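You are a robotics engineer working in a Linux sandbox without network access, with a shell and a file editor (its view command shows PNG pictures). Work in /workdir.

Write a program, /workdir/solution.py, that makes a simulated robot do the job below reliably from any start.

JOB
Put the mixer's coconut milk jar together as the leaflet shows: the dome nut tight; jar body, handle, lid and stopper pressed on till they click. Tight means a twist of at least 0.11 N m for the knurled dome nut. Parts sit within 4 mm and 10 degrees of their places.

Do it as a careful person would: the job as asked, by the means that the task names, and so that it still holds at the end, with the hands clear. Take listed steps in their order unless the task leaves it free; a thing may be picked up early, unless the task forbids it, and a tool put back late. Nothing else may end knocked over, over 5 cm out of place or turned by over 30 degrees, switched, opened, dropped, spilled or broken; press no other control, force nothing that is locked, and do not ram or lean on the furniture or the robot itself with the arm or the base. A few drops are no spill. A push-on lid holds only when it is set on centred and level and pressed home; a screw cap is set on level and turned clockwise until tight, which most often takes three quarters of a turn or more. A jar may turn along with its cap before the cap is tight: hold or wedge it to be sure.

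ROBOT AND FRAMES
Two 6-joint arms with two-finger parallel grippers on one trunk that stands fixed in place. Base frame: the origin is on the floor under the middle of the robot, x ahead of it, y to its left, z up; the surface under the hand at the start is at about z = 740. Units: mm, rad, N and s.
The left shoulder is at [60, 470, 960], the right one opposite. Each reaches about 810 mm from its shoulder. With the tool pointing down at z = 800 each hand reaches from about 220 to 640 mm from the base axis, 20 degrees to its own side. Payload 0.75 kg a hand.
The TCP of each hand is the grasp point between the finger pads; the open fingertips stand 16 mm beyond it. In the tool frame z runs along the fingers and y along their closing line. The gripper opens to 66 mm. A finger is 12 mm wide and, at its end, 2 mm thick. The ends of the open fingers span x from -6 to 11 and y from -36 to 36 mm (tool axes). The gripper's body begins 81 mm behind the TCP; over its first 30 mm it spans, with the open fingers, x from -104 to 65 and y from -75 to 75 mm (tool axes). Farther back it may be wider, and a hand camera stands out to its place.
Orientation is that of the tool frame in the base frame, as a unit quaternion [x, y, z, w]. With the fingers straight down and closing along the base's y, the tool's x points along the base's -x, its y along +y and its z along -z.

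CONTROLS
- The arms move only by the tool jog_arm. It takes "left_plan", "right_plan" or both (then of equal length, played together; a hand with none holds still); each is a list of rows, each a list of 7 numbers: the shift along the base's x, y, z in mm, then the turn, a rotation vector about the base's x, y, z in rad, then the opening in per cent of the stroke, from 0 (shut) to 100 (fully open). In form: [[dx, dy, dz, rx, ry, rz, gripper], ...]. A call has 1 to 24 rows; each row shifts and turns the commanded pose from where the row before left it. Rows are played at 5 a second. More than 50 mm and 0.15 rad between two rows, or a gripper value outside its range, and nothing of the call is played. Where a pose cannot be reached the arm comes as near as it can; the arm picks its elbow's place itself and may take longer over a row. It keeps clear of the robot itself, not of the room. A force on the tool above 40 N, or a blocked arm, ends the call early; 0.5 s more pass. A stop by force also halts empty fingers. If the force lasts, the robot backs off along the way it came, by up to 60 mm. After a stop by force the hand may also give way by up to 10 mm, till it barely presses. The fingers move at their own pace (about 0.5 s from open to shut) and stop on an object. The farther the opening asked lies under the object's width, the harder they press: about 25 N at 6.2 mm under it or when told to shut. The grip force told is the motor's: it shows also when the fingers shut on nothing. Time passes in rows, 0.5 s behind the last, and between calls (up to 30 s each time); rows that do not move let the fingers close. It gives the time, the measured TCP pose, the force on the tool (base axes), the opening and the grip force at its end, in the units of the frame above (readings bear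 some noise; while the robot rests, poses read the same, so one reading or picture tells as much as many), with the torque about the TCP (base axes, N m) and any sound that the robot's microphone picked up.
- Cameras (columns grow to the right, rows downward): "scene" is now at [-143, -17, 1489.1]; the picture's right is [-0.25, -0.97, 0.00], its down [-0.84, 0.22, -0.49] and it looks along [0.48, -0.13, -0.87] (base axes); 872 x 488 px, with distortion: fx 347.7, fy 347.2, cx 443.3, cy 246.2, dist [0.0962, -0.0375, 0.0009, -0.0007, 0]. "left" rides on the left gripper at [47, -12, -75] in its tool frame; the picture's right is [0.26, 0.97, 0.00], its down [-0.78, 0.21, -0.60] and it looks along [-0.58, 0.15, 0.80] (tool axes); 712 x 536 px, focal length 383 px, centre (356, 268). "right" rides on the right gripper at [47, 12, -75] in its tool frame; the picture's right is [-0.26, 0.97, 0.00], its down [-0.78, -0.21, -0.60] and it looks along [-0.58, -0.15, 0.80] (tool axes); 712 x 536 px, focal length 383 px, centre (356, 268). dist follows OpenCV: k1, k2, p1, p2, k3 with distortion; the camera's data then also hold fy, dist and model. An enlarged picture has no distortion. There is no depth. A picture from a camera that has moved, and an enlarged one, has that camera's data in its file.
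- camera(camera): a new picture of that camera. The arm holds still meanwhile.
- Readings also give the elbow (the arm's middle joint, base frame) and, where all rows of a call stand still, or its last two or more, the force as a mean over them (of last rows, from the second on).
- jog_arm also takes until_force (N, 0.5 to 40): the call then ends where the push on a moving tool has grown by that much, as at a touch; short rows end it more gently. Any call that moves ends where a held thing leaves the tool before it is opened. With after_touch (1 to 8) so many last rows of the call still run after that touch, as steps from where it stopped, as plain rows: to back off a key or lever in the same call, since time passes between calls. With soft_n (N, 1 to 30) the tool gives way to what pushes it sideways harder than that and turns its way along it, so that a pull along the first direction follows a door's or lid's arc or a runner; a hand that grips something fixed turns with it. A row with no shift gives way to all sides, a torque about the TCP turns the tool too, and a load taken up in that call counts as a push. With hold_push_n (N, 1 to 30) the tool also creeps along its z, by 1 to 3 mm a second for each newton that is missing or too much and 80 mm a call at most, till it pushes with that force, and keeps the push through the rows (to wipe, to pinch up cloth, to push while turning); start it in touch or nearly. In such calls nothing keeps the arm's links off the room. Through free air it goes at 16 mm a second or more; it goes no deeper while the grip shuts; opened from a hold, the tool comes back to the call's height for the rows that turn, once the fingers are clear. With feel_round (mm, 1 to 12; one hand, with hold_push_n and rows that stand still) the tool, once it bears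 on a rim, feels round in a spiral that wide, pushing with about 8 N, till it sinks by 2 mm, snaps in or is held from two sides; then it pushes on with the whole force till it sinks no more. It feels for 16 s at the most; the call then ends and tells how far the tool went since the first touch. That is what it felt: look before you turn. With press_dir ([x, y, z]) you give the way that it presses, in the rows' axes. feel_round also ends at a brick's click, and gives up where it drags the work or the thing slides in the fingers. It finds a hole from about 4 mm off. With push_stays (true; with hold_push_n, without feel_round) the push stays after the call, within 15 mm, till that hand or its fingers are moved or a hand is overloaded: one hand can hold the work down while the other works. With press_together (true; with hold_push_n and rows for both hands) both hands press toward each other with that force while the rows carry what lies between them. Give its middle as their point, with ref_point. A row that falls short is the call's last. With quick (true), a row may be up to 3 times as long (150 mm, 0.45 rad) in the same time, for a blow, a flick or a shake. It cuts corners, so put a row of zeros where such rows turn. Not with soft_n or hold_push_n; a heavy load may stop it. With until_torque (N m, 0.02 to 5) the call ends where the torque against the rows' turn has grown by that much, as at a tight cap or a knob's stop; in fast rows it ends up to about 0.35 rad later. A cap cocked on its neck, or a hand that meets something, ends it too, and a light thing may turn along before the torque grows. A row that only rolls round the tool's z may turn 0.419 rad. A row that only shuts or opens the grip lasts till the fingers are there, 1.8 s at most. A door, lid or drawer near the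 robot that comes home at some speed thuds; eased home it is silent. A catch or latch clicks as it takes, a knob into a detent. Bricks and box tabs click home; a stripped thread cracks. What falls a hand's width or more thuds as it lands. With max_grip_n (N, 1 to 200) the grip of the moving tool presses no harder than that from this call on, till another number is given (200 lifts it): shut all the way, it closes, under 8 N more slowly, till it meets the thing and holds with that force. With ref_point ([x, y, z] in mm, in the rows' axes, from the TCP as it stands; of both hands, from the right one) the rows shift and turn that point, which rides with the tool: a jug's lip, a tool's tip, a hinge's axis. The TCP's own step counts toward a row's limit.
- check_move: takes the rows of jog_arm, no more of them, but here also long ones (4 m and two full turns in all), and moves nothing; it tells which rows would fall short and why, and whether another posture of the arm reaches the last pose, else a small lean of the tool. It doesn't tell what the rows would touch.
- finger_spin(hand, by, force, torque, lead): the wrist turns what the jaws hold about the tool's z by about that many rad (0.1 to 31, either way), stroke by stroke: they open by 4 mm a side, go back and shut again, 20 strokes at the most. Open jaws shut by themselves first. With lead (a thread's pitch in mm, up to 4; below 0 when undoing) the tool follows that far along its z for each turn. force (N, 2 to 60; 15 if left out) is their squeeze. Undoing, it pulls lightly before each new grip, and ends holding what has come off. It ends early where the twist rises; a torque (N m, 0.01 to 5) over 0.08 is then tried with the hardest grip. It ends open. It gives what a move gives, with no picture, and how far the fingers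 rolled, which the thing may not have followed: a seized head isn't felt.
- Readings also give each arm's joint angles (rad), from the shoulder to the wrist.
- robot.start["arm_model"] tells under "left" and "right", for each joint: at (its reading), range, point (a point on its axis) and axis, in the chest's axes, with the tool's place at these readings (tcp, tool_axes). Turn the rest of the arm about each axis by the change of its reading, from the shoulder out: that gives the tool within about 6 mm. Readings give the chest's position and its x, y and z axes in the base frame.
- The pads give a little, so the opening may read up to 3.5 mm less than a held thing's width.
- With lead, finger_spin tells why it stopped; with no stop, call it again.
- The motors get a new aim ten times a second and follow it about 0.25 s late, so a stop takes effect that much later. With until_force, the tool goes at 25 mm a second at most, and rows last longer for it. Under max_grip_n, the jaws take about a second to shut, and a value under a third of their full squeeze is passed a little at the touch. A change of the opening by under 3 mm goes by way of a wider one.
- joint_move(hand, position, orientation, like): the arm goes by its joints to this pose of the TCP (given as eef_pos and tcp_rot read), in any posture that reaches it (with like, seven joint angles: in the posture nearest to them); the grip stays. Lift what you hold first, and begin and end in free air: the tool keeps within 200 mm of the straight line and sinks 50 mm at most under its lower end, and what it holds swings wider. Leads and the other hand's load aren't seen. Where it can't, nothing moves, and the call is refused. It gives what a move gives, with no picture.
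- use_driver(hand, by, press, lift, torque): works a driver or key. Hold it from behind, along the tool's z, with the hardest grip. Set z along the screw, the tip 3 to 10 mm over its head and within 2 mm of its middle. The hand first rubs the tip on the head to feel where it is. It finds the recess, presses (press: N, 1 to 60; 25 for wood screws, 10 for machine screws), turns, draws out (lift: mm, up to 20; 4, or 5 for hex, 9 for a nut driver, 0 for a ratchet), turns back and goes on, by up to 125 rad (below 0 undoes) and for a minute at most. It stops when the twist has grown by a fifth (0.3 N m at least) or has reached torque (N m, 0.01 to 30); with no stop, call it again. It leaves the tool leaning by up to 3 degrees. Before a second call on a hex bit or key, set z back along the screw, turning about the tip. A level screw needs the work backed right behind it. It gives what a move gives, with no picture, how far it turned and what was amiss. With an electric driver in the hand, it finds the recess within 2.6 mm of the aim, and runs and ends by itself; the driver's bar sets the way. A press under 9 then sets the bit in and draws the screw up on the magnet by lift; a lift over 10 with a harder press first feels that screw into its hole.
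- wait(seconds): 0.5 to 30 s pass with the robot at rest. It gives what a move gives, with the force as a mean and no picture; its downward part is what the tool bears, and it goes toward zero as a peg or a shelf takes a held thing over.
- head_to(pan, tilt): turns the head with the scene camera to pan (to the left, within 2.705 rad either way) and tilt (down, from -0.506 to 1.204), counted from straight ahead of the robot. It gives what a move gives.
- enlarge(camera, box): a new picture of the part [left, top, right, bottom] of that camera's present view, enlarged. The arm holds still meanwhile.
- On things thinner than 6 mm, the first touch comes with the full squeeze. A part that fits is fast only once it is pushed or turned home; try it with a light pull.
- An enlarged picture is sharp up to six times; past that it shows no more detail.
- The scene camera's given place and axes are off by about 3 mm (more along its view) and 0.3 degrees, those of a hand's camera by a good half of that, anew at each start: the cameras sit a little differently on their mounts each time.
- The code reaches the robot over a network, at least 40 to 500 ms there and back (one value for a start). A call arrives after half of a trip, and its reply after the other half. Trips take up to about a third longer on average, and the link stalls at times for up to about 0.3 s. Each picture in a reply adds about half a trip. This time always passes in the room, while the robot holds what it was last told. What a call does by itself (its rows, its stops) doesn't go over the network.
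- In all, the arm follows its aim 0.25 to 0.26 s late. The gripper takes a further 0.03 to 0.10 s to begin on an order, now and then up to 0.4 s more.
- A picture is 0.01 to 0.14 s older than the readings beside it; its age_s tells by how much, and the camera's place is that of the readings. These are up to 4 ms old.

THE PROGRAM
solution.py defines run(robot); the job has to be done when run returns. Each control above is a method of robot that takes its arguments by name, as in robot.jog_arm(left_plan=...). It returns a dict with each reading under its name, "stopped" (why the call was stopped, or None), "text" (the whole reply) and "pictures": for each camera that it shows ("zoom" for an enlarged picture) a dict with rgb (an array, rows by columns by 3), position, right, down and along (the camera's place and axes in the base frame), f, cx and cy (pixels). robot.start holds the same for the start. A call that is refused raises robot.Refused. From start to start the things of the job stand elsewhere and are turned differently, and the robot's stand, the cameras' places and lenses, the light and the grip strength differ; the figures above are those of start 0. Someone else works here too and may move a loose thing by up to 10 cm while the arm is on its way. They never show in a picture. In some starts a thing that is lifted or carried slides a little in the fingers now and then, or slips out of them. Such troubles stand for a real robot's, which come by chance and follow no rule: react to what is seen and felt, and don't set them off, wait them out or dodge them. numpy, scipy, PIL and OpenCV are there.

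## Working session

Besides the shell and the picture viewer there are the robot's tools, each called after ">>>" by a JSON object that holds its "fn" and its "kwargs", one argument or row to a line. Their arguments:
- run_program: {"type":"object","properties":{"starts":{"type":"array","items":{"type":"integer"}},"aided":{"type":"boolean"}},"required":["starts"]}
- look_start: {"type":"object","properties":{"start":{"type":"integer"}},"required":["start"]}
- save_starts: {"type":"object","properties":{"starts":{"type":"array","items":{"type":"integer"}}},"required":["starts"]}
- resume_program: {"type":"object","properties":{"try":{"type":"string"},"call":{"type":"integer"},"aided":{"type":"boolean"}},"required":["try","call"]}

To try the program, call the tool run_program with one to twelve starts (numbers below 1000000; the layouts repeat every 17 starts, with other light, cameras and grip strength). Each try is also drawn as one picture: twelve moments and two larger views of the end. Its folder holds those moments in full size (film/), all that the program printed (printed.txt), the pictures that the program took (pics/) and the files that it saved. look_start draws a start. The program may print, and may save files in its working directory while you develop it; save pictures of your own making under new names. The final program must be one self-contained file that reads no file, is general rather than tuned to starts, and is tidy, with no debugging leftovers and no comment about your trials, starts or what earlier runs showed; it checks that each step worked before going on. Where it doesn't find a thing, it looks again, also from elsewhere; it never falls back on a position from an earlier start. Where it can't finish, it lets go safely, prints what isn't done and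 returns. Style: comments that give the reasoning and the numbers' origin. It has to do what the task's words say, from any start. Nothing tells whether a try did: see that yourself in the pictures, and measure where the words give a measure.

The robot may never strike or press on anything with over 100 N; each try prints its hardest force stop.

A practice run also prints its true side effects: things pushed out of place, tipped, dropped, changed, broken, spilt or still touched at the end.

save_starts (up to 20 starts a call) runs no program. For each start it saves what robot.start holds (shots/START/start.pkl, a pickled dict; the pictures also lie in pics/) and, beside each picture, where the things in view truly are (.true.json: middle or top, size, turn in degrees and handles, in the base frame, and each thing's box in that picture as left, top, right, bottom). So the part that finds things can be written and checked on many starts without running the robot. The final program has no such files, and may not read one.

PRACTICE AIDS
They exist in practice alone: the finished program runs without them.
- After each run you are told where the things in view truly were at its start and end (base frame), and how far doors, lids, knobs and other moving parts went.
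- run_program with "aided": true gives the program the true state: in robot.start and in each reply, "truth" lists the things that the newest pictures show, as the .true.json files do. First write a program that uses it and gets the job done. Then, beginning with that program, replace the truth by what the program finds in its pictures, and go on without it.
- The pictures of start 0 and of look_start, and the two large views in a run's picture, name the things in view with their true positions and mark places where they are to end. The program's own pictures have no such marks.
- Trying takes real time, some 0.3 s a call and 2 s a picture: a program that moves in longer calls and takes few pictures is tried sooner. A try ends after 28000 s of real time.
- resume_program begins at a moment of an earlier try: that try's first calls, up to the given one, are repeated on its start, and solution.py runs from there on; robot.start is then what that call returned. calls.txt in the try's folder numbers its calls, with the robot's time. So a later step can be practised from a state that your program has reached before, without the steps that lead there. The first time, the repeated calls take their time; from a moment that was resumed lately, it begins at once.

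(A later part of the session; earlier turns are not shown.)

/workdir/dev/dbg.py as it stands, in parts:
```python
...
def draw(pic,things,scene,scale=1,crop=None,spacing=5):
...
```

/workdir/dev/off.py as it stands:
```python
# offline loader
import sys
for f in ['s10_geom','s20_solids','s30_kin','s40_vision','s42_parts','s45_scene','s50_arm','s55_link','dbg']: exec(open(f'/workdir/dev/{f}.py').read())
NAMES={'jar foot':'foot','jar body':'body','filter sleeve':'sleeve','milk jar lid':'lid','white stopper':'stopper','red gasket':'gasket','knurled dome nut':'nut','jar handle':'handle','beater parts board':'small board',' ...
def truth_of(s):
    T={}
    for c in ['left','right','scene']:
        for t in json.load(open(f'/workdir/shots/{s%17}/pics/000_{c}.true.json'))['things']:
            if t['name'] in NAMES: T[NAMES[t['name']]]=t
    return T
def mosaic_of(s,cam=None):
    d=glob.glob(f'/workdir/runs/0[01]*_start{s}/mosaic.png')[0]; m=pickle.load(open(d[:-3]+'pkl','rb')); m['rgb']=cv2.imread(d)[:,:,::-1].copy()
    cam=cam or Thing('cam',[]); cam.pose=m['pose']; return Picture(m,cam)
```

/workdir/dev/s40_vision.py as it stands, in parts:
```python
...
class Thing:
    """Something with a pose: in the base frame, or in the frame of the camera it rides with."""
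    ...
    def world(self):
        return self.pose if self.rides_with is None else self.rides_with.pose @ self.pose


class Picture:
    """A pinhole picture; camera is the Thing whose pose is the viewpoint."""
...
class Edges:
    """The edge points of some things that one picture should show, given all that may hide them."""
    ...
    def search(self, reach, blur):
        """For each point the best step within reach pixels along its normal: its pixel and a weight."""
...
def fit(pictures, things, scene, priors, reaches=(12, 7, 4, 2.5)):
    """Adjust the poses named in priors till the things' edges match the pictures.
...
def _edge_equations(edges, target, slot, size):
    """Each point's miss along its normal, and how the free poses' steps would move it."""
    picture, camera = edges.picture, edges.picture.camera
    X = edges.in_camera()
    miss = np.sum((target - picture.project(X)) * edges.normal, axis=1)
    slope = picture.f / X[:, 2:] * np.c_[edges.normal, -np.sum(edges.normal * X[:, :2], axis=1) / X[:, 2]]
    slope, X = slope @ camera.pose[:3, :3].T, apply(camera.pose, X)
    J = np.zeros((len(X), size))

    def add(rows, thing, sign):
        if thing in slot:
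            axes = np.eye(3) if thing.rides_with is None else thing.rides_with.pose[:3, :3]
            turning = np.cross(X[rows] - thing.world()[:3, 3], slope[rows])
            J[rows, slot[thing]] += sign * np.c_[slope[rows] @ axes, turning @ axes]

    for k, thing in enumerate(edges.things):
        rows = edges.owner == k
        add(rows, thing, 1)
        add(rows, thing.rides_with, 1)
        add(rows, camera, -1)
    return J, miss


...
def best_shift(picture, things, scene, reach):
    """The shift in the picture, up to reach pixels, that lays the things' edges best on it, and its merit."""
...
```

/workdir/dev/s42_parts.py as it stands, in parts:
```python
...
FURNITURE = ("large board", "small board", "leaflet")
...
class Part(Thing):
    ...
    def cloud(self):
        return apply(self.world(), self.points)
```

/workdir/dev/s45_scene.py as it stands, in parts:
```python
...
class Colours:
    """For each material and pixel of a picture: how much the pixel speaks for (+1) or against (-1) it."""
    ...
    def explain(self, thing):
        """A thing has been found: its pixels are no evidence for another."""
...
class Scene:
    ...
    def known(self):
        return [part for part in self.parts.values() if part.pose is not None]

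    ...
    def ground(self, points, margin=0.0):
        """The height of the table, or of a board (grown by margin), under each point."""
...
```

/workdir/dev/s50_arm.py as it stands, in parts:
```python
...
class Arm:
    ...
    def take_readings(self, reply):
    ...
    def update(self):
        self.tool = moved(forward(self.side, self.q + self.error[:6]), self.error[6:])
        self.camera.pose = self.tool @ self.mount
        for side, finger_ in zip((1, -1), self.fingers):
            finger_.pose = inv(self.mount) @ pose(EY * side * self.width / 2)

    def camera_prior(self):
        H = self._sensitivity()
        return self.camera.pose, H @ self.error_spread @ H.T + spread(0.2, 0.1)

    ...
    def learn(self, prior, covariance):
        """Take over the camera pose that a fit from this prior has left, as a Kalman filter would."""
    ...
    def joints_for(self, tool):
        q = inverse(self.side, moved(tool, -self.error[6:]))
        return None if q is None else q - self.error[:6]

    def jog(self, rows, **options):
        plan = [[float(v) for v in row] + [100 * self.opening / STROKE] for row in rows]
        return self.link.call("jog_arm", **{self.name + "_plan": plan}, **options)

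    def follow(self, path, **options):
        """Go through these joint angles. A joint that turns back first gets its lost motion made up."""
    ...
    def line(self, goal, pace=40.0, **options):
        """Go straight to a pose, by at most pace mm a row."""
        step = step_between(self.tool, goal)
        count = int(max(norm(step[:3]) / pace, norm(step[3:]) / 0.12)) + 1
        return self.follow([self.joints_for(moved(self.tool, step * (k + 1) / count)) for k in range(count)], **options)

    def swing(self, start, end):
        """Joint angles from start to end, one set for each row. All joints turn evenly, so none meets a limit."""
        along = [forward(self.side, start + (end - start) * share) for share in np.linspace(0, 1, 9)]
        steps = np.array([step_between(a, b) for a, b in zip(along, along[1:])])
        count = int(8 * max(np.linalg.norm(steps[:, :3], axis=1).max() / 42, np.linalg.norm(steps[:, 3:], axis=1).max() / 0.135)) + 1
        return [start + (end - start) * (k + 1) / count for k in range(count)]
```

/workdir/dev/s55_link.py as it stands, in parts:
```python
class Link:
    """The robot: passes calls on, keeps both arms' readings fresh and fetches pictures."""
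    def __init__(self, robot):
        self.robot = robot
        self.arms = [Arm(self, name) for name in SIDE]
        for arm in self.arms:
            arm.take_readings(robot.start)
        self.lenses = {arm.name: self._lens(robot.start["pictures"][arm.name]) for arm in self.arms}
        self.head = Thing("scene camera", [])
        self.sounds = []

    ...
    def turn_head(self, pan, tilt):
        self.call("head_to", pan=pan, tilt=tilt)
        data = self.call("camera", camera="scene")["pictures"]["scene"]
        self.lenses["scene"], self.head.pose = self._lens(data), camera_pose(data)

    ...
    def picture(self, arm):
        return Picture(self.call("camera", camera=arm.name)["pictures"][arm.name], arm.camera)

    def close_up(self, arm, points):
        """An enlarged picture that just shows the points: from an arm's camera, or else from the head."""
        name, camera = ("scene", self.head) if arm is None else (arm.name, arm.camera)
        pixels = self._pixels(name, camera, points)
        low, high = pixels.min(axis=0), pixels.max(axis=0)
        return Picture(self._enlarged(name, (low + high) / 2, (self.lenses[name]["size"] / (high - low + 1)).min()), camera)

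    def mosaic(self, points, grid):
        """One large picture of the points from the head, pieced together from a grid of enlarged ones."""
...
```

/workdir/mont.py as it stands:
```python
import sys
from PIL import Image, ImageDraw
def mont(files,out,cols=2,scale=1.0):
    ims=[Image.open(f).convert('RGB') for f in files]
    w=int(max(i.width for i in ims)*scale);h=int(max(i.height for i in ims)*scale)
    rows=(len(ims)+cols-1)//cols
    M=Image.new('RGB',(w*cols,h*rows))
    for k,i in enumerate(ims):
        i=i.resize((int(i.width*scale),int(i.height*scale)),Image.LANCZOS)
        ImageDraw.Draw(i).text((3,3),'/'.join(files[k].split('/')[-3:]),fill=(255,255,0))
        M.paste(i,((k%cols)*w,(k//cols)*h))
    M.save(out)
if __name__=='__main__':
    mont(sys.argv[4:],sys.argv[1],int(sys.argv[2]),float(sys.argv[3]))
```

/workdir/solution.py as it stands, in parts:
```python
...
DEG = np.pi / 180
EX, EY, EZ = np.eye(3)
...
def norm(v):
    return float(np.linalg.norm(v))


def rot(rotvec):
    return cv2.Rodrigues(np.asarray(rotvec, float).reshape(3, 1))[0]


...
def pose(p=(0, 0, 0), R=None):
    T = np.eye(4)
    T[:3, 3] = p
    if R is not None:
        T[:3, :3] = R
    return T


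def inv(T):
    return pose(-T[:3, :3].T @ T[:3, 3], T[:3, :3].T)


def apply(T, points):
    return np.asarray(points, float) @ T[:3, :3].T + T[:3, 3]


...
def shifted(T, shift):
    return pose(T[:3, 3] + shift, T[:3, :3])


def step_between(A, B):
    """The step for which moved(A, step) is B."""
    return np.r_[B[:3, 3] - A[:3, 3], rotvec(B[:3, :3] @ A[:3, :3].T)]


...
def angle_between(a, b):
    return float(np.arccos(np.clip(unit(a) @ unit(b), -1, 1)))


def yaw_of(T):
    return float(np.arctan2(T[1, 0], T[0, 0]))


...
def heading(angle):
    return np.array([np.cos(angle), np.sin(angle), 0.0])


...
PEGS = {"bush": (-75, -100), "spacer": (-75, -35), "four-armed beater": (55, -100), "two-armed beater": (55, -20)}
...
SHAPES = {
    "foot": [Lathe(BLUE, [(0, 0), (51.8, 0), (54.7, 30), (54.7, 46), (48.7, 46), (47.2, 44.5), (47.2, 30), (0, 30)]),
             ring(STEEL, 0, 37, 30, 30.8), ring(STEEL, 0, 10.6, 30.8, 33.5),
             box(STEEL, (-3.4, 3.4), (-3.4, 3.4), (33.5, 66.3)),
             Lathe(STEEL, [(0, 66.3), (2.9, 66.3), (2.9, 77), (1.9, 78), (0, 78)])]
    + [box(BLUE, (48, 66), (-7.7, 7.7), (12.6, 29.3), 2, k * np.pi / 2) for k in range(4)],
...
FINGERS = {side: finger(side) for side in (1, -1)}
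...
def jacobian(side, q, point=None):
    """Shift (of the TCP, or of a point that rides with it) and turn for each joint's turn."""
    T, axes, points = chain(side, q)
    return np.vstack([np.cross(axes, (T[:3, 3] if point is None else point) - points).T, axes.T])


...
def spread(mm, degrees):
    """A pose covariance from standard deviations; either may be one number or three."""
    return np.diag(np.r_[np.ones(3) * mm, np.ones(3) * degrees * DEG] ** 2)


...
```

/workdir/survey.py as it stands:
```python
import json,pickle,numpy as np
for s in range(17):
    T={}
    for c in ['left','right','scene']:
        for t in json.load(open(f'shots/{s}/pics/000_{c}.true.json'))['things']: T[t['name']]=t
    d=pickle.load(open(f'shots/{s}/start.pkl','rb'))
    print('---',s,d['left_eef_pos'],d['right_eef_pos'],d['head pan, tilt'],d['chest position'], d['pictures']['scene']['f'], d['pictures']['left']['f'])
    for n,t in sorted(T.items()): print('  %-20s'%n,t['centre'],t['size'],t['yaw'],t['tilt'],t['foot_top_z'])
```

View /workdir/start0/pics/000_scene.png

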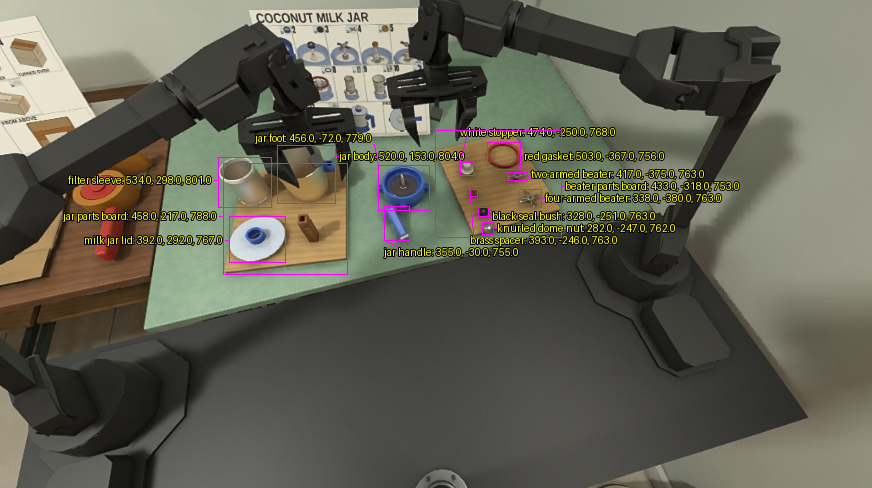

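```bash
cd /workdir/dev; export OMP_NUM_THREADS=1; (python3 d1.py 18 19 20 21 22 23 24 25 > o1.txt 2>&1 &) ; python3 d1.py 26 27 28 29 30 31 32 33 > o2.txt 2>&1; sleep 10; cat o1.txt o2.txt | cut -c1-330
```

```text
18 18s foot 0.80 e[1. 0. 1.] tilt 1/0 dyaw -13 t0.4 [(0.194, 0.8), (0.186, 0.8)]
   sleeve NONE [(0.147, 0.2), (0.14, 0.09), (0.123, 0.1), (0.263, 0.18), (0.247, 0.14), (0.161, 0.11), (0.153, 0.17)]
   nut NONE [(0.28, 0.2), (0.278, 0.12), (0.277, 0.33), (0.274, 0.24), (0.274, 0.32), (0.274, 0.16), (0.25, 0.27), (0.249, 0.2)]
19 15s sleeve 0.72 e[ 4. -1.  1.] tilt 170/12 dyaw -0 t1.8 [(0.145, 0.73), (0.122, 0.19), (0.091, 0.18), (0.089, 0.1), (0.185, 0.36), (0.174, 0.4), (0.147, 0.72), (0.14, 0.24)]
   body 0.63 e[20. -6.  1.] tilt 0/0 dyaw -86 t2.2 [(0.094, 0.55), (0.082, 0.55), (0.075, 0.25), (0.074, 0.63), (0.074, 0.56), (0.071, 0.55), (0.116, 0.31), (0.114, 0.22), (0.082, 0.29), (0.081, 0.2)]
   nut NONE [(0.157, 0.31), (0.141, 0.32), (0.104, 0.31), (0.103, 0.3), (0.176, 0.27), (0.172, 0.31), (0.166, 0.33), (0.127, 0.29)]
20 14s foot 0.83 e[ 2. -3.  0.] tilt 0/0 dyaw 9 t0.4 [(0.19, 0.83), (0.185, 0.82)]
   nut 0.53 e[-1. -2. -0.] tilt 180/0 dyaw -0 t0.6 [(0.177, 0.49), (0.147, 0.27), (0.141, 0.49), (0.122, 0.49), (0.197, 0.36), (0.195, 0.33), (0.192, 0.53), (0.146, 0.54)]
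21 27s leaflet NONE [(0.141, 0.21), (0.119, 0.07), (0.117, 0.09), (0.116, 0.22), (0.109, 0.14), (0.065, 0.19)]
   foot 0.84 e[ 3.  0. -0.] tilt 0/0 dyaw -7 t0.5 [(0.188, 0.84), (0.187, 0.82)]
   sleeve NONE [(0.202, 0.22), (0.201, 0.31), (0.2, 0.2), (0.199, 0.23), (0.285, 0.24), (0.284, 0.23), (0.23, 0.27), (0.227, 0.27)]
   body 0.43 e[ 209. -253.   -8.] tilt 5/0 dyaw -71 t3.4 [(0.207, 0.43), (0.202, 0.26), (0.199, 0.27), (0.196, 0.23), (0.194, 0.27), (0.193, 0.28), (0.247, 0.34), (0.246, 0.26), (0.212, 0.32), (0.2, 0.3)]
   stopper NONE [(0.253, 0.2), (0.252, 0.07), (0.252, 0.19), (0.252, 0.09), (0.271, 0.12), (0.271, 0.2), (0.294, 0.26), (0.293, 0.15), (0.255, 0.19), (0.255, 0.17)]
   nut NONE [(0.272, 0.0), (0.272, 0.16), (0.272, 0.0), (0.272, 0.0), (0.298, 0.09), (0.298, 0.16), (0.259, 0.17), (0.259, 0.12)]
22 14s foot 0.81 e[-1. -2.  0.] tilt 0/0 dyaw 11 t0.4 [(0.185, 0.8), (0.181, 0.81)]
   sleeve 0.66 e[-15.  -6.  12.] tilt 1/0 dyaw -0 t1.4 [(0.177, 0.66), (0.134, 0.12), (0.126, 0.3), (0.108, 0.24), (0.192, 0.16), (0.189, 0.07), (0.167, 0.47), (0.14, 0.22)]
   body 0.65 e[ 6. 16.  1.] tilt 1/0 dyaw 136 t2.2 [(0.104, 0.24), (0.087, 0.16), (0.08, 0.19), (0.08, 0.22), (0.076, 0.65), (0.072, 0.18), (0.131, 0.25), (0.121, 0.23), (0.101, 0.28), (0.09, 0.23)]
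   nut 0.44 e[-0. -2.  0.] tilt 0/0 dyaw 0 t0.7 [(0.161, 0.44), (0.135, 0.44), (0.116, 0.44), (0.095, 0.27), (0.179, 0.3), (0.175, 0.28), (0.159, 0.38), (0.144, 0.39)]
23 18s sleeve 0.56 e[-6. -3.  4.] tilt 175/13 dyaw -0 t2.0 [(0.134, 0.11), (0.129, 0.54), (0.114, 0.09), (0.248, 0.15), (0.24, 0.17), (0.15, 0.56), (0.143, 0.14)]
   nut NONE [(0.243, 0.09), (0.242, 0.01), (0.24, 0.01), (0.239, 0.13), (0.259, 0.09), (0.258, 0.08), (0.224, 0.09), (0.221, 0.11)]
24 18s large board 0.54 e[3. 4. 0.] tilt 0/0 dyaw -180 t2.0 [(0.295, 0.54), (0.285, 0.15), (0.273, 0.36), (0.269, 0.38), (0.264, 0.17), (0.249, 0.08)]
   sleeve 0.53 e[-0.  4.  4.] tilt 175/11 dyaw 0 t2.1 [(0.136, 0.52), (0.119, 0.32), (0.093, 0.19), (0.187, 0.26), (0.174, 0.38), (0.158, 0.53), (0.144, 0.2)]
   body 0.66 e[17. 18.  1.] tilt 1/0 dyaw 133 t3.0 [(0.1, 0.55), (0.08, 0.63), (0.077, 0.19), (0.076, 0.15), (0.074, 0.66), (0.07, 0.14), (0.144, 0.3), (0.127, 0.36), (0.109, 0.27), (0.101, 0.27)]
   nut NONE [(0.213, 0.13), (0.211, 0.14), (0.21, 0.13), (0.208, 0.13), (0.236, 0.09), (0.236, 0.07), (0.196, 0.12), (0.194, 0.11)]
25 15s sleeve 0.50 e[-8. -5.  5.] tilt 5/14 dyaw 0 t1.5 [(0.13, 0.5), (0.127, 0.07), (0.116, 0.19), (0.107, 0.34), (0.22, 0.15), (0.213, 0.19), (0.142, 0.42), (0.132, 0.09)]
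   body 0.64 e[-5. -5.  1.] tilt 1/0 dyaw -11 t2.2 [(0.108, 0.08), (0.104, 0.09), (0.101, 0.63), (0.1, 0.64), (0.099, 0.13), (0.097, 0.58), (0.176, 0.21), (0.174, 0.16), (0.123, 0.11), (0.119, 0.22)]
   nut 0.40 e[-6. -2. -0.] tilt 180/0 dyaw 0 t0.6 [(0.175, 0.34), (0.14, 0.34), (0.128, 0.26), (0.116, 0.32), (0.188, 0.26), (0.188, 0.29), (0.181, 0.4), (0.14, 0.2)]
26 17s foot 0.77 e[ 3. -3.  0.] tilt 0/0 dyaw 12 t0.4 [(0.186, 0.77), (0.179, 0.78)]
   body 0.59 e[-15. -11.   1.] tilt 1/0 dyaw -139 t2.4 [(0.071, 0.2), (0.069, 0.18), (0.069, 0.18), (0.063, 0.21), (0.063, 0.18), (0.06, 0.59), (0.122, 0.21), (0.121, 0.35), (0.09, 0.25), (0.089, 0.17)]
   stopper 0.73 e[-2.  0. -1.] tilt 179/5 dyaw 0 t1.1 [(0.23, 0.72), (0.253, 0.51), (0.248, 0.72), (0.237, 0.48), (0.225, 0.47), (0.26, 0.73)]
   nut 0.36 e[ 1. -3.  0.] tilt 0/0 dyaw -0 t0.7 [(0.195, 0.36), (0.19, 0.36), (0.158, 0.38), (0.156, 0.38), (0.208, 0.29), (0.207, 0.34), (0.195, 0.35), (0.185, 0.37)]
27 27s leaflet NONE [(0.154, 0.31), (0.132, 0.11), (0.127, 0.11), (0.125, 0.1), (0.114, 0.21), (0.076, 0.07)]
   sleeve NONE [(0.209, 0.16), (0.208, 0.18), (0.205, 0.13), (0.205, 0.18), (0.284, 0.18), (0.283, 0.22), (0.241, 0.22), (0.239, 0.29)]
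   body 0.36 e[ 226. -102.    3.] tilt 100/0 dyaw 2 t3.3 [(0.206, 0.39), (0.204, 0.34), (0.202, 0.22), (0.198, 0.24), (0.196, 0.28), (0.195, 0.23), (0.249, 0.36), (0.248, 0.36), (0.206, 0.31), (0.2, 0.28)]
   stopper NONE [(0.253, 0.24), (0.253, 0.16), (0.252, 0.15), (0.252, 0.16), (0.27, 0.13), (0.27, 0.18), (0.296, 0.15), (0.295, 0.16), (0.255, 0.16), (0.255, 0.19)]
   nut NONE [(0.274, 0.21), (0.274, 0.16), (0.274, 0.16), (0.274, 0.21), (0.304, 0.09), (0.303, 0.12), (0.265, 0.12), (0.265, 0.0)]
28 15s foot 0.80 e[ 7. -5.  0.] tilt 1/0 dyaw -14 t0.4 [(0.19, 0.8), (0.182, 0.8)]
   sleeve 0.50 e[ 4. -9.  4.] tilt 172/14 dyaw 0 t1.5 [(0.161, 0.4), (0.138, 0.14), (0.12, 0.24), (0.118, 0.17), (0.241, 0.22), (0.237, 0.17), (0.151, 0.5), (0.143, 0.14)]
   nut 0.41 e[ 6. -4.  0.] tilt 0/0 dyaw -0 t0.6 [(0.144, 0.41), (0.112, 0.27), (0.101, 0.41), (0.087, 0.3), (0.165, 0.29), (0.157, 0.31), (0.149, 0.39), (0.124, 0.39)]
29 15s foot 0.81 e[2. 0. 0.] tilt 0/0 dyaw -13 t0.4 [(0.187, 0.81), (0.184, 0.8)]
   sleeve 0.47 e[ 1. -1.  3.] tilt 175/15 dyaw -0 t1.5 [(0.152, 0.49), (0.125, 0.05), (0.121, 0.34), (0.104, 0.09), (0.221, 0.13), (0.216, 0.19), (0.18, 0.47), (0.145, 0.18)]
   body 0.67 e[0. 2. 1.] tilt 1/0 dyaw 12 t2.2 [(0.111, 0.56), (0.107, 0.12), (0.104, 0.57), (0.102, 0.67), (0.101, 0.12), (0.098, 0.1), (0.185, 0.22), (0.18, 0.2), (0.126, 0.26), (0.119, 0.19)]
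   nut 0.38 e[ 1.  0. -0.] tilt 0/0 dyaw 0 t0.7 [(0.152, 0.38), (0.119, 0.37), (0.107, 0.16), (0.106, 0.38), (0.176, 0.28), (0.167, 0.26), (0.145, 0.25), (0.133, 0.31)]
30 17s sleeve 0.71 e[-1.  2.  0.] tilt 169/13 dyaw -0 t2.0 [(0.143, 0.4), (0.119, 0.3), (0.116, 0.16), (0.106, 0.08), (0.216, 0.25), (0.204, 0.17), (0.144, 0.6), (0.137, 0.71)]
   body 0.66 e[  9. -13.   1.] tilt 0/0 dyaw -125 t2.9 [(0.115, 0.34), (0.099, 0.17), (0.093, 0.66), (0.093, 0.21), (0.085, 0.68), (0.082, 0.14), (0.179, 0.31), (0.156, 0.17), (0.113, 0.27), (0.109, 0.26)]
   nut 0.39 e[-5.  6. -0.] tilt 180/0 dyaw -0 t2.4 [(0.221, 0.06), (0.22, 0.14), (0.22, 0.0), (0.219, 0.13), (0.242, 0.08), (0.242, 0.08), (0.208, 0.39), (0.205, 0.13)]
31 19s nut NONE [(0.23, 0.11), (0.227, 0.1), (0.226, 0.13), (0.225, 0.13), (0.246, 0.04), (0.245, 0.08), (0.212, 0.11), (0.211, 0.12)]
32 16s large board 0.67 e[-2. 11. -0.] tilt 0/0 dyaw 0 t2.3 [(0.306, 0.67), (0.3, 0.55), (0.262, 0.08), (0.258, 0.11), (0.256, 0.29), (0.244, 0.07)]
   small board 0.87 e[ 1. 11.  0.] tilt 0/0 dyaw 0 t1.9 [(0.303, 0.87), (0.297, 0.64), (0.244, 0.06), (0.235, 0.12), (0.221, 0.08), (0.215, 0.1)]
   foot 0.87 e[-1. 12.  1.] tilt 1/0 dyaw -3 t0.4 [(0.191, 0.87), (0.171, 0.75)]
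   gasket 0.94 e[-1. 15.  1.] tilt 11/10 dyaw -0 t0.2 [(0.14, 0.94)]
   sleeve 0.45 e[-7.  9.  5.] tilt 176/10 dyaw -0 t1.7 [(0.146, 0.12), (0.143, 0.41), (0.119, 0.12), (0.118, 0.38), (0.247, 0.17), (0.245, 0.18), (0.158, 0.12), (0.152, 0.45)]
   body 0.74 e[-4. 12.  1.] tilt 1/0 dyaw -1 t2.4 [(0.162, 0.7), (0.141, 0.74), (0.126, 0.58), (0.124, 0.1), (0.123, 0.72), (0.123, 0.61), (0.211, 0.18), (0.2, 0.24), (0.146, 0.17), (0.144, 0.2)]
   handle 0.89 e[-2. 11.  1.] tilt 51/48 dyaw -2 t1.6 [(0.142, 0.53), (0.104, 0.33), (0.097, 0.34), (0.192, 0.89), (0.147, 0.65), (0.176, 0.55), (0.168, 0.52), (0.134, 0.21), (0.126, 0.29)]
   stopper 0.75 e[-6. 11. -0.] tilt 180/0 dyaw -0 t1.0 [(0.218, 0.74), (0.253, 0.49), (0.24, 0.47), (0.243, 0.52), (0.225, 0.54), (0.247, 0.75)]
   nut 0.62 e[-5. 15.  0.] tilt 180/0 dyaw -0 t0.7 [(0.209, 0.59), (0.18, 0.59), (0.171, 0.59), (0.163, 0.23), (0.223, 0.56), (0.215, 0.51), (0.215, 0.62), (0.172, 0.62)]
33 16s foot 0.82 e[ 6. -1.  0.] tilt 0/0 dyaw 15 t0.5 [(0.194, 0.82), (0.182, 0.83)]
   nut 0.42 e[ 4. -1.  0.] tilt 0/0 dyaw -0 t0.9 [(0.154, 0.42), (0.145, 0.43), (0.11, 0.42), (0.101, 0.25), (0.169, 0.26), (0.168, 0.25), (0.154, 0.37), (0.134, 0.33)]
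```

```bash
cd /workdir; python3 survey.py | head -18; cat shots/0/pics/000_scene.true.json | head -c 2500
```

```text
--- 0 [279.5, 76.3, 1049.5] [325.9, -135.9, 1046.1] [-0.258, 1.054] [0.0, 0.1, 959.9] 347.7 382.6
  beater parts board   [433.0, -318.0, 753.0] [240.0, 300.0, 27.0] -86.0 0 [740.0, 767.0]
  black seal bush      [328.0, -251.0, 763.0] [25.0, 25.0, 9.0] -86.0 0 [759.0, 768.0]
  brass spacer         [393.0, -246.0, 763.0] [19.0, 19.0, 8.0] -86.0 0 [759.0, 767.0]
  filter sleeve        [534.0, 298.0, 801.0] [75.0, 75.0, 98.0] 103.0 0 [752.0, 850.0]
  four-armed beater    [338.0, -380.0, 763.0] [59.0, 59.0, 8.0] -86.0 0 [759.0, 767.0]
  jar body             [520.0, 153.0, 804.0] [137.0, 116.0, 105.0] -97.0 0 [752.0, 857.0]
  jar foot             [456.0, -72.0, 779.0] [132.0, 132.0, 78.0] -103.0 0 [740.0, 818.0]
  jar handle           [355.0, -30.0, 755.0] [52.0, 23.0, 86.0] -164.0 59 [710.0, 799.0]
  jar parts board      [458.0, 217.0, 788.0] [270.0, 300.0, 96.0] -97.0 0 [740.0, 836.0]
  knurled dome nut     [282.0, -247.0, 762.0] [25.0, 25.0, 20.0] -24.0 0 [752.0, 772.0]
  milk jar lid         [392.0, 292.0, 767.0] [122.0, 122.0, 30.0] -97.0 0 [752.0, 782.0]
  red gasket           [503.0, -367.0, 756.0] [93.0, 93.0, 8.0] -108.0 0 [752.0, 760.0]
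  two-armed beater     [417.0, -375.0, 763.0] [59.0, 19.0, 8.0] -86.0 0 [759.0, 767.0]
  white stopper        [474.0, -250.0, 768.0] [38.0, 38.0, 32.0] -171.0 0 [752.0, 784.0]
--- 1 [269.3, 106.3, 1072.3] [333.2, -115.4, 1040.2] [0.073, 0.833] [0.1, -0.1, 960.2] 320.4 382.6
  beater parts board   [438.0, -315.0, 753.0] [240.0, 300.0, 27.0] -90.0 0 [740.0, 767.0]
  black seal bush      [338.0, -240.0, 763.0] [25.0, 25.0, 9.0] -90.0 0 [759.0, 768.0]
{"time_s": 0.0, "things": [{"name": "jar foot", "centre": [456.0, -72.0, 779.0], "size": [132.0, 132.0, 78.0], "yaw": -103.0, "tilt": 0, "foot_top_z": [740.0, 818.0], "box": [378, 165, 429, 210]}, {"name": "black seal bush", "centre": [328.0, -251.0, 763.0], "size": [25.0, 25.0, 9.0], "yaw": -86.0, "tilt": 0, "foot_top_z": [759.0, 768.0], "box": [478, 207, 488, 216]}, {"name": "four-armed beater", "centre": [338.0, -380.0, 763.0], "size": [59.0, 59.0, 8.0], "yaw": -86.0, "tilt": 0, "foot_top_z": [759.0, 767.0], "box": [519, 189, 541, 207]}, {"name": "brass spacer", "centre": [393.0, -246.0, 763.0], "size": [19.0, 19.0, 8.0], "yaw": -86.0, "tilt": 0, "foot_top_z": [759.0, 767.0], "box": [470, 189, 477, 196]}, {"name": "two-armed beater", "centre": [417.0, -375.0, 763.0], "size": [59.0, 19.0, 8.0], "yaw": -86.0, "tilt": 0, "foot_top_z": [759.0, 767.0], "box": [507, 172, 527, 180]}, {"name": "red gasket", "centre": [503.0, -367.0, 756.0], "size": [93.0, 93.0, 8.0], "yaw": -108.0, "tilt": 0, "foot_top_z": [752.0, 760.0], "box": [487, 142, 520, 169]}, {"name": "filter sleeve", "centre": [534.0, 298.0, 801.0], "size": [75.0, 75.0, 98.0], "yaw": 103.0, "tilt": 0, "foot_top_z": [752.0, 850.0], "box": [218, 157, 271, 207]}, {"name": "knurled dome nut", "centre": [282.0, -247.0, 762.0], "size": [25.0, 25.0, 20.0], "yaw": -24.0, "tilt": 0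, "foot_top_z": [752.0, 772.0], "box": [482, 222, 493, 234]}, {"name": "jar body", "centre": [520.0, 153.0, 804.0], "size": [137.0, 116.0, 105.0], "yaw": -97.0, "tilt": 0, "foot_top_z": [752.0, 857.0], "box": [277, 145, 335, 203]}, {"name": "jar handle", "centre": [355.0, -30.0, 755.0], "size": [52.0, 23.0, 86.0], "yaw": -164.0, "tilt": 59, "foot_top_z": [710.0, 799.0], "box": [384, 206, 409, 240]}, {"name": "milk jar lid", "centre": [392.0, 292.0, 767.0], "size": [122.0, 122.0, 30.0], "yaw": -97.0, "tilt": 0, "foot_top_z": [752.0, 782.0], "box": [229, 216, 285, 262]}, {"name": "white stopper", "centre": [474.0, -250.0, 768.0], "size": [38.0, 38.0, 32.0], "yaw": -171.0, "tilt": 0, "foot_top_z": [752.0, 784.0], "box": [460, 162, 473, 175]}, {"name": "beater parts board", "centre": [433.0, -318.0, 753.0], "size": [240.0, 300.0, 27.0], "yaw": -86.0, "tilt": 0, "foot_top_z": [740.0, 767.0], "box": [435, 130, 561, 237]}, {"name": "jar parts board", "centre": [458.0, 217.0, 788.0], "size": [270.0, 300.0, 96.0], "yaw": -97.0, "tilt": 0, "foot_top_z": [740.0, 836.0], "box": [223, 163, 347, 274]}]}Traceback (most recent call last):
  File "/workdir/survey.py", line 8, in <module>
    for n,t in sorted(T.items()): print('  %-20s'%n,t['centre'],t['size'],t['yaw'],t['tilt'],t['foot_top_z'])
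                                  ~~~~~^^^^^^^^^^^^^^^^^^^^^^^^^^^^^^^^^^^^^^^^^^^^^^^^^^^^^^^^^^^^^^^^^^^^^^
BrokenPipeError: [Errno 32] Broken pipe
```

```bash
cd /workdir/dev; python3 - <<'E'
import re
s=open('s40_vision.py').read()
s=s.replace("return self.pose if self.rides_with is None else self.rides_with.pose @ self.pose",
"""return self.pose if self.rides_with is None else self.rides_with.world() @ self.pose

    def carriers(self):
        \"\"\"The thing itself, what it rides with, and so on.\"\"\"
        return [self] + ([] if self.rides_with is None else self.rides_with.carriers())

    def ride_with(self, carrier):
        self.pose = self.world() if carrier is None else inv(carrier.world()) @ self.world()
        self.rides_with = carrier""")
s=s.replace("thing.rides_with.pose[:3, :3]\n            turning","thing.rides_with.world()[:3, :3]\n            turning")
s=s.replace("""        add(rows, thing, 1)
        add(rows, thing.rides_with, 1)
""","""        for carrier in thing.carriers():
            add(rows, carrier, 1)
""")
open('s40_vision.py','w').write(s)
s=open('s50_arm.py').read()
s=s.replace('''    def camera_prior(self):''','''    def calibrate(self, data):
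        """The camera sits a little off its nominal place: the open finger blades in a picture tell by how much."""
        camera = Thing("mount", [], self.mount)
        blades = [Thing("blade", FINGERS[side][:1], pose(EY * side * self.width / 2)) for side in (1, -1)]
        fit([Picture(data, camera)], blades, blades, {camera: (self.mount, spread(1.5, 0.12))}, (20, 12, 7, 4, 3))
        self.mount = camera.pose
        self.update()

    def camera_prior(self):''')
s=s.replace('''    def swing(self, start, end):''','''    def nudge(self, point, shift, turn=0.0):
        """Move a point that rides with the tool sideways by a millimetre or two, and roll the tool.

        The wrist joints alone do it: they have hardly any lost motion.
        """
        J = jacobian(self.side, self.q + self.error[:6], point)
        step = np.linalg.solve(J[[0, 1, 5], 3:], np.r_[shift[:2], turn])
        return self.follow([self.q + np.r_[0, 0, 0, step]])

    def grip(self, opening, **options):
        self.opening = opening
        return self.jog([np.zeros(6)], **options)

    def swing(self, start, end):''')
open('s50_arm.py','w').write(s)
s=open('s55_link.py').read()
s=s.replace("""            arm.take_readings(robot.start)
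""","""            arm.take_readings(robot.start)
            arm.calibrate(robot.start["pictures"][arm.name])
""")
open('s55_link.py','w').write(s)
E
cat > harness.py <<'E'

# ======================= development harness =======================
import pickle, time, os, traceback, sys, json, glob
np.set_printoptions(precision=2,suppress=True,linewidth=200)
exec(open('/workdir/dev/dbg.py').read())
class Log:
    def __init__(s,robot,base=0):
        s.r=robot; s.start=robot.start; s.Refused=robot.Refused; s.log=[('start',{},s.strip(robot.start))]; s.base=base
    def strip(s,d):
        d=dict(d); d['pictures']={c:{k:v for k,v in p.items() if k!='rgb'} for c,p in d.get('pictures',{}).items()}; return d
    def __getattr__(s,n):
        def f(**k):
            r=getattr(s.r,n)(**k); s.log.append((n,k,s.strip(r))); s.last=r
            return r
        return f
    def count(s): return s.base+len(s.log)-1
    def save(s): pickle.dump(s.log,open('log.pkl','wb'))
def ori(yaw=0,lean=0,side=0):
    return rot(EZ*yaw*DEG)@rot(-EY*lean*DEG)@rot(EX*side*DEG)@np.diag([-1.,1,-1])
class _P(pickle.Pickler):
    def persistent_id(s,o):
        if isinstance(o,Log): return 'robot'
        if isinstance(o,type) and globals().get(o.__name__) is o: return 'class:'+o.__name__
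        if isinstance(o,(Lathe,Hull)): return _solid_ids.get(id(o))
class _U(pickle.Unpickler):
    def persistent_load(s,i):
        if i=='robot': return RB
        if i.startswith('class:'): return globals()[i[6:]]
        _,n,k=i.split(':'); return (SHAPES[n] if n in SHAPES else FINGERS[int(n)])[int(k)]
_solid_ids={id(o):'solid:%s:%d'%(n,k) for D in (SHAPES,FINGERS) for n,l in D.items() for k,o in enumerate(l)}
def checkpoint(name,state):
    _P(open('cp_%s.pkl'%name,'wb')).dump((RB.count(),state)); print('[cp %s call %d]'%(name,RB.count()))
def restore(run_,name):
    n,state=_U(open('/workdir/runs/%s/cp_%s.pkl'%(run_,name),'rb')).load(); RB.base=n; return state
def run(robot):
    global RB
    RB=Log(robot)
    try: main(RB)
    finally: RB.save()
E
cat > x0.py <<'E'
# experimental primitives
PAD=np.array([3.0,0,0]); TIP=16.7
NSHOT=[0]
def survey(L,sc):
    for a in L.arms:
        a.follow(a.swing(a.q,a.joints_for(pose([250,-490*a.side-30,1060],ori(0)))))
    L.turn_head(-0.13,0.85)
    p=L.mosaic(np.array([(x,y,z) for x in(200,730) for y in(-700,460) for z in (740,860)]),(3,2))
    C=Colours(p)
    for n in ['leaflet','large board','small board','foot','lid','gasket','sleeve','body','handle','stopper','nut']:
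        part=sc[n]; sh=sc.search(part,C,sc.known())
        if part.pose is None: print(n,'none'); continue
        C.explain(part)
        if n=='small board':
            for m,at in PEGS.items(): sc[m].pose=part.pose@pose([*at,19]); C.explain(sc[m])
    for part in sc.known():
        part.spread=spread(3,4)
        if angle_between(part.pose[:3,2],EZ)<4*DEG:
            part.pose=pose(part.pose[:3,3],rot(EZ*yaw_of(part.pose)))
            part.pose[2,3]=sc.ground(part.pose[:3,3])+7*(part.name in PEGS) if part.name not in FURNITURE else 740
            part.spread=spread((3,3,.1),(.05,.05,2 if part.name in FURNITURE else 6))
    cv2.imwrite('mosaic.png',draw(p,sc.known(),sc.known()))
def look(L,sc,arm,zoom=None,tag='',show=True,watch=()):
    pics=[L.picture(arm)]
    if zoom is not None: pics.append(L.close_up(arm,zoom))
    cam=arm.camera; prior=arm.camera_prior(); before=arm.tool
    things=[p for p in sc.known() if p.carriers()[-1] is cam or isinstance(p.carriers()[-1],Part)]
    allt=sc.known()+arm.fingers
    fixed=[p for p in things if cam not in p.carriers()]
    reach=pics[0].f*2.2*np.sqrt(np.diag(prior[1])[3:].max()+np.diag(prior[1])[:3].max()/200**2)
    if reach>14:
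        sh,m=best_shift(pics[0],fixed,allt,min(reach,60))
        cam.pose=cam.pose@pose(R=rot(np.array([sh[1],-sh[0],0])/pics[0].f))
    seen=Edges(pics[0],things,allt); things=[t for k,t in enumerate(things) if (seen.owner==k).sum()>3]
    priors={cam:prior}
    for t in things:
        for c in t.carriers():
            if isinstance(c,Part): priors[c]=(c.pose,c.spread)
    shares,covs=fit(pics[:1],things,allt,priors,(30,20,12,7,4,3) if reach>14 else (14,8,4,3))
    if zoom is not None: shares,covs=fit(pics,things,allt,priors,(8,5,3))
    arm.learn(prior,covs[cam])
    if show:
        NSHOT[0]+=1; cv2.imwrite('look%02d%s.png'%(NSHOT[0],tag),np.hstack([draw(p,things+arm.fingers,allt) for p in pics]))
    print('look',NSHOT[0],tag,'dtool',step_between(before,arm.tool)*[1,1,1,57.3,57.3,57.3],' '.join('%s %.2f/%d %s'%(t.name,*shares[t],step_between(priors[t][0],t.pose)*[1,1,1,57.3,57.3,57.3]) for t in things if t.name in watch))
    return shares
def travel(arm,goal):
    q=arm.joints_for(goal); arm.follow(arm.swing(arm.q,q))
def err(arm,goal): return step_between(arm.tool,goal)*[1,1,1,57.3,57.3,57.3]
def settle(arm,goal,point=None,tol=.5,n=4):
    "goal: tool pose; point in tool frame"
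    point=np.array([3,0,14.]) if point is None else point
    for k in range(n):
        p=apply(arm.tool,point); e=apply(goal,point)-p; turn=step_between(arm.tool,goal)[5]
        if norm(e[:2])<tol and abs(turn)<1.5*DEG: break
        if norm(e[:2])>3.5: arm.line(goal)
        else: arm.nudge(p,e,turn)
    e=apply(goal,point)-apply(arm.tool,point); print('  settle',k,e,err(arm,goal)[3:])
def rep(arm,r,tag=''):
    t=r['text']; snd=[l for l in t.split('\n') if not any(l.startswith(k) for k in ('left_','right_','clock','chest','head'))]
    print(tag,'#%d'%RB.count(),'tool',arm.tool[:3,3],'F',arm.force,'T',arm.torque,'w %.1f g %.1f'%(arm.width,r[arm.name+'_gripper_force']),r['stopped'],snd)
def grip_pose(at,azimuth,lean=0,depth=TIP):
    "tool pose in part frame: the pad's point at tool z=depth lies at `at`; tool x along -heading(azimuth)"
    R=ori(azimuth/DEG,lean/DEG); return pose(np.array(at)-R@np.array([3,0,depth]),R)
def pick(L,sc,arm,part,G,width,zoomed=True,up=40):
    arm.opening=min(width+22,66)
    goal=lambda h: shifted(part.world()@G,EZ*h)
    travel(arm,goal(90)); look(L,sc,arm,tag='_far',watch=[part.name])
    arm.line(goal(25)); look(L,sc,arm,tag='_near',watch=[part.name])
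    settle(arm,goal(25),tol=1)
    arm.line(goal(0),pace=12); look(L,sc,arm,tag='_at',watch=[part.name]); print('  at',err(arm,goal(0)))
    if abs(err(arm,goal(0))[2])>1.5: arm.line(goal(0))
    settle(arm,goal(0),tol=.7)
    rep(arm,arm.grip(0),'shut')
    part.ride_with(arm.camera); part.spread=spread(1.5,3); arm.held=part
    rep(arm,arm.line(shifted(arm.tool,EZ*up),pace=15),'lift')
    look(L,sc,arm,part.cloud() if zoomed else None,tag='_held',watch=[part.name])
    print('  in hand',step_between(inv(G),inv(arm.tool)@part.world())*[1,1,1,57.3,57.3,57.3])
def tool_for(arm,T):
    return T@inv(arm.held.world())@arm.tool
E
cat > e6.py <<'E'
def main(rb):
    L=Link(rb); sc=Scene(); survey(L,sc); checkpoint('survey',(L,sc))
    arm=L.arms[0]; part=sc['bush']; foot=sc['foot']
    az=45*DEG-yaw_of(part.pose)
    G=grip_pose([0,0,0.5],az)
    pick(L,sc,arm,part,G,24.6); checkpoint('held',(L,sc))
    arm.line(shifted(arm.tool,EZ*50))
    T=lambda h: foot.pose@pose([0,0,h],rot(EZ*(yaw_of(part.world())-yaw_of(foot.pose))))
    arm.line(tool_for(arm,T(120))); look(L,sc,arm,tag='_over',watch=['foot','bush'])
    arm.line(tool_for(arm,T(86))); look(L,sc,arm,part.cloud(),tag='_close',watch=['foot','bush'])
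    pt=apply(inv(arm.tool),part.world()[:3,3])
    settle(arm,tool_for(arm,T(86)),pt); checkpoint('over',(L,sc))
    for h in (72,60,45,34):
        rep(arm,arm.line(tool_for(arm,T(h)),pace=5,until_force=8),'down%d'%h)
        look(L,sc,arm,tag='_d%d'%h,watch=['foot','bush']); print('  rel',step_between(foot.pose,part.world())*[1,1,1,57.3,57.3,57.3])
    rep(arm,arm.grip(40),'open'); part.ride_with(foot); arm.held=None
    arm.line(shifted(arm.tool,EZ*70)); look(L,sc,arm,part.cloud(),tag='_after',watch=['foot','bush']); print(part.pose[:3,3])
    checkpoint('bush',(L,sc))
E
cat > mk.sh <<'E'
#!/bin/bash
cd /workdir/dev; cat s[0-9][0-9]_*.py harness.py "$@" > ../solution.py; python3 -m py_compile ../solution.py
E
chmod +x mk.sh; ./mk.sh x0.py e6.py
```

```text
(no output)
```

>>> {"fn": "run_program", "kwargs": {
  "starts": [17]
}}

```text
start 17: the program ran to its end; ended at 61 s after 39 calls; force stops 0; side effects: none; picture: runs/012_start17/film.png
truly, at the start (base frame, mm): jar foot middle [456.0, -72.0, 779.0], turned -103.0 degrees; black seal bush middle [328.0, -251.0, 763.0], turned -86.0 degrees; four-armed beater middle [337.0, -380.0, 763.0], turned -86.0 degrees; brass spacer middle [393.0, -246.0, 763.0], turned -86.0 degrees; two-armed beater middle [417.0, -375.0, 763.0], turned -86.0 degrees; red gasket middle [503.0, -368.0, 756.0], turned -108.0 degrees; filter sleeve middle [534.0, 298.0, 801.0], turned 103.0 degrees; knurled dome nut middle [282.0, -247.0, 762.0], turned -24.0 degrees; jar body middle [520.0, 152.0, 804.0], turned -97.0 degrees; jar handle middle [355.0, -30.0, 755.0], turned -164.0 degrees; milk jar lid middle [392.0, 292.0, 767.0], turned -97.0 degrees; white stopper middle [473.0, -250.0, 768.0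], turned -171.0 degrees; beater parts board middle [433.0, -319.0, 753.0], turned -86.0 degrees; jar parts board middle [458.0, 216.0, 788.0], turned -97.0 degrees
truly, at the end (base frame, mm): jar foot middle [454.0, -73.0, 779.0], turned -103.0 degrees; black seal bush middle [454.0, -74.0, 778.0], turned -86.0 degrees; four-armed beater middle [337.0, -382.0, 763.0], turned -86.0 degrees; brass spacer middle [392.0, -247.0, 763.0], turned -86.0 degrees; two-armed beater middle [417.0, -376.0, 763.0], turned -86.0 degrees; red gasket middle [503.0, -368.0, 756.0], turned -108.0 degrees; filter sleeve middle [534.0, 298.0, 801.0], turned 103.0 degrees; knurled dome nut middle [281.0, -249.0, 762.0], turned -24.0 degrees; jar body middle [520.0, 152.0, 804.0], turned -97.0 degrees; jar handle middle [355.0, -30.0, 755.0], turned -164.0 degrees; milk jar lid middle [392.0, 292.0, 767.0], turned -97.0 degrees; white stopper middle [473.0, -251.0, 768.0], turned -171.0 degrees; beater parts board middle [433.0, -319.0, 753.0], turned -86.0 degrees; jar parts board middle [458.0, 216.0, 788.0], turned -97.0 degrees; jar leaflet middle [782.0, -4.0, 873.0], turned -101.0 degrees
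] F [-0.9 -0.5 -2.5] T [ 0.04 -0.09  0.  ] w 23.9 g 29.2 stopped in row 4 (right hand): the force on the tool changed by as much as was asked; the commanded pose now lies on the row's line, as far along as the tool got ["right joints allow a turn about the tool's z of: [2.967, -2.967]", "stopped in row 4 (right hand): the force on the tool changed by as much as was asked; the commanded pose now lies on the row's line, as far along as the tool got"]
look 7 _d72 dtool [-0.12 -0.04 -0.3   0.01  0.06 -0.  ] foot 0.71/217 [ 0.06 -0.21  0.01  0.   -0.    0.64] bush 0.81/50 [ 0.07 -0.09  0.27  0.15 -0.05 -0.02]
  rel [  -1.03   -0.38   73.44    0.19    0.26 -144.17]
down60 #30 tool [450.17 -64.89 833.7 ] F [-5.5 -6.   0.1] T [ 0.   -0.07  0.05] w 23.9 g 29.3 stopped in row 2 (right hand): the force on the tool changed by as much as was asked; the commanded pose now lies on the row's line, as far along as the tool got ["right joints allow a turn about the tool's z of: [2.967, -2.967]", "stopped in row 2 (right hand): the force on the tool changed by as much as was asked; the commanded pose now lies on the row's line, as far along as the tool got"]
look 8 _d60 dtool [ 0.1  -0.01 -0.07  0.   -0.01 -0.01] foot 0.69/212 [-0.29 -0.23  0.    0.   -0.    0.71] bush 0.77/52 [-0.02 -0.06  0.15 -0.14  0.08  0.08]
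  rel [  -0.95   -0.21   75.61    0.09    0.3  -144.71]
down45 #32 tool [451.75 -64.62 807.04] F [1.4 0.9 2.9] T [-0.03  0.12 -0.07] w 23.7 g 29.2 None ["right joints allow a turn about the tool's z of: [2.967, -2.967]"]
look 9 _d45 dtool [-0.01 -0.02 -0.39  0.02  0.    0.01] foot 0.71/251 [-0.48 -0.31  0.01 -0.    0.    0.96] bush 0.56/38 [-0.03  0.13  0.03  0.05 -0.12 -0.08]
  rel [   1.17    0.39   48.68    0.26   -0.   -145.78]
down34 #34 tool [451.   -65.59 794.06] F [2.2 1.6 3.3] T [-0.01  0.02  0.  ] w 23.7 g 29.5 None ["right joints allow a turn about the tool's z of: [2.967, -2.967]"]
look 10 _d34 dtool [ 0.01  0.09 -0.36  0.04  0.01  0.01] foot 0.68/260 [-0.71 -0.64  0.01 -0.    0.    0.86] bush 0.58/35 [-0.04 -0.02 -0.11 -0.17  0.03  0.02]
  rel [   1.17    0.15   35.79    0.83    0.19 -146.54]
open #36 tool [449.11 -66.1  790.39] F [-2.7 -3.6  1.7] T [ 0.07 -0.02  0.03] w 40.0 g 0.0 None ["right joints allow a turn about the tool's z of: [2.967, -2.967]"]
look 11 _after dtool [ 0.21 -0.59 -0.08  0.   -0.07 -0.09] foot 0.61/353 [ 0.31  0.54  0.   -0.   -0.   -0.56] bush 0.89/148 [ 1.12 -1.13  0.73 -0.76 -1.28 -0.19]
[ 0.17 -0.64 33.24]
[cp bush call 39]
```

```bash
cd /workdir/runs/012_start17; cut -c1-260 printed.txt | head -28; ls; python3 ../../mont.py /workdir/pics/m.png 2 1 look01_far.png look03_at.png look05_over.png look10_d34.png;  python3 ../../mont.py /workdir/pics/m2.png 1 1 look06_close.png look11_after.png
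```

```text
[cp survey call 10]
look 1 _far dtool [-4.87  8.68  1.    1.99  0.75 -2.75] bush 0.97/39 [ 0.82 -0.24 -0.    0.   -0.   -0.22]
look 2 _near dtool [-0.94  0.69  0.23  0.17 -0.05  0.21] bush 0.96/53 [ 0.03 -0.23 -0.    0.   -0.   -0.08]
  settle 1 [0.4  0.61 2.23] [0.22 0.31 0.06]
look 3 _at dtool [-0.49  0.06  0.11 -0.03 -0.05  0.03] bush 0.96/65 [ 0.26 -0.17 -0.    0.   -0.   -0.09]
  at [ 0.24  0.61 -1.15  0.1   0.26  0.04]
  settle 0 [ 0.18  0.63 -1.14] [0.1  0.26 0.04]
shut #18 tool [ 325.63 -244.65  776.47] F [-1.6 -0.2  3.1] T [-0.01 -0.02 -0.03] w 23.9 g 28.6 None ["right joints allow a turn about the tool's z of: [3.142, -2.967]"]
lift #19 tool [ 326.74 -244.    814.65] F [-0.3 -0.4 -4. ] T [ 0.01 -0.08  0.08] w 23.9 g 28.4 None ["right joints allow a turn about the tool's z of: [3.142, -2.967]"]
look 4 _held dtool [ 0.35  0.06  0.26  0.05  0.03 -0.11] bush 0.42/310 [-0.55  0.25  0.29  0.7   0.27  0.03]
  in hand [-1.1  -0.26  0.36 -0.31  0.67  0.07]
[cp held call 21]
look 5 _over dtool [ 2.6  -1.4   0.44 -0.45 -0.52 -0.54] foot 0.67/186 [-1.12 -0.72  0.    0.   -0.    2.84] bush 0.66/62 [-0.06 -0.22  0.34 -0.02  0.15  0.1 ]
look 6 _close dtool [ 0.01 -0.31 -0.6  -0.07  0.1  -0.02] foot 0.68/220 [ 0.32  0.39  0.    0.   -0.    0.26] bush 0.49/252 [ 0.06  0.13 -0.37 -0.9   0.37  0.28]
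  settle 0 [-0.27  0.38 -1.24] [-0.85  0.44  0.  ]
[cp over call 27]
down72 #28 tool [450.61 -64.85 831.61] F [-0.9 -0.5 -2.5] T [ 0.04 -0.09  0.  ] w 23.9 g 29.2 stopped in row 4 (right hand): the force on the tool changed by as much as was asked; the commanded pose now lies on the row's line, as far along as the tool got ["ri
look 7 _d72 dtool [-0.12 -0.04 -0.3   0.01  0.06 -0.  ] foot 0.71/217 [ 0.06 -0.21  0.01  0.   -0.    0.64] bush 0.81/50 [ 0.07 -0.09  0.27  0.15 -0.05 -0.02]
  rel [  -1.03   -0.38   73.44    0.19    0.26 -144.17]
down60 #30 tool [450.17 -64.89 833.7 ] F [-5.5 -6.   0.1] T [ 0.   -0.07  0.05] w 23.9 g 29.3 stopped in row 2 (right hand): the force on the tool changed by as much as was asked; the commanded pose now lies on the row's line, as far along as the tool got ["ri
look 8 _d60 dtool [ 0.1  -0.01 -0.07  0.   -0.01 -0.01] foot 0.69/212 [-0.29 -0.23  0.    0.   -0.    0.71] bush 0.77/52 [-0.02 -0.06  0.15 -0.14  0.08  0.08]
  rel [  -0.95   -0.21   75.61    0.09    0.3  -144.71]
down45 #32 tool [451.75 -64.62 807.04] F [1.4 0.9 2.9] T [-0.03  0.12 -0.07] w 23.7 g 29.2 None ["right joints allow a turn about the tool's z of: [2.967, -2.967]"]
look 9 _d45 dtool [-0.01 -0.02 -0.39  0.02  0.    0.01] foot 0.71/251 [-0.48 -0.31  0.01 -0.    0.    0.96] bush 0.56/38 [-0.03  0.13  0.03  0.05 -0.12 -0.08]
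  rel [   1.17    0.39   48.68    0.26   -0.   -145.78]
down34 #34 tool [451.   -65.59 794.06] F [2.2 1.6 3.3] T [-0.01  0.02  0.  ] w 23.7 g 29.5 None ["right joints allow a turn about the tool's z of: [2.967, -2.967]"]
look 10 _d34 dtool [ 0.01  0.09 -0.36  0.04  0.01  0.01] foot 0.68/260 [-0.71 -0.64  0.01 -0.    0.    0.86] bush 0.58/35 [-0.04 -0.02 -0.11 -0.17  0.03  0.02]
  rel [   1.17    0.15   35.79    0.83    0.19 -146.54]
calls.txt
cp_bush.pkl
cp_held.pkl
cp_over.pkl
cp_survey.pkl
film
film.png
log.pkl
look01_far.png
look02_near.png
look03_at.png
look04_held.png
look05_over.png
look06_close.png
look07_d72.png
look08_d60.png
look09_d45.png
look10_d34.png
look11_after.png
mosaic.png
pics
printed.txt
solution.py
```

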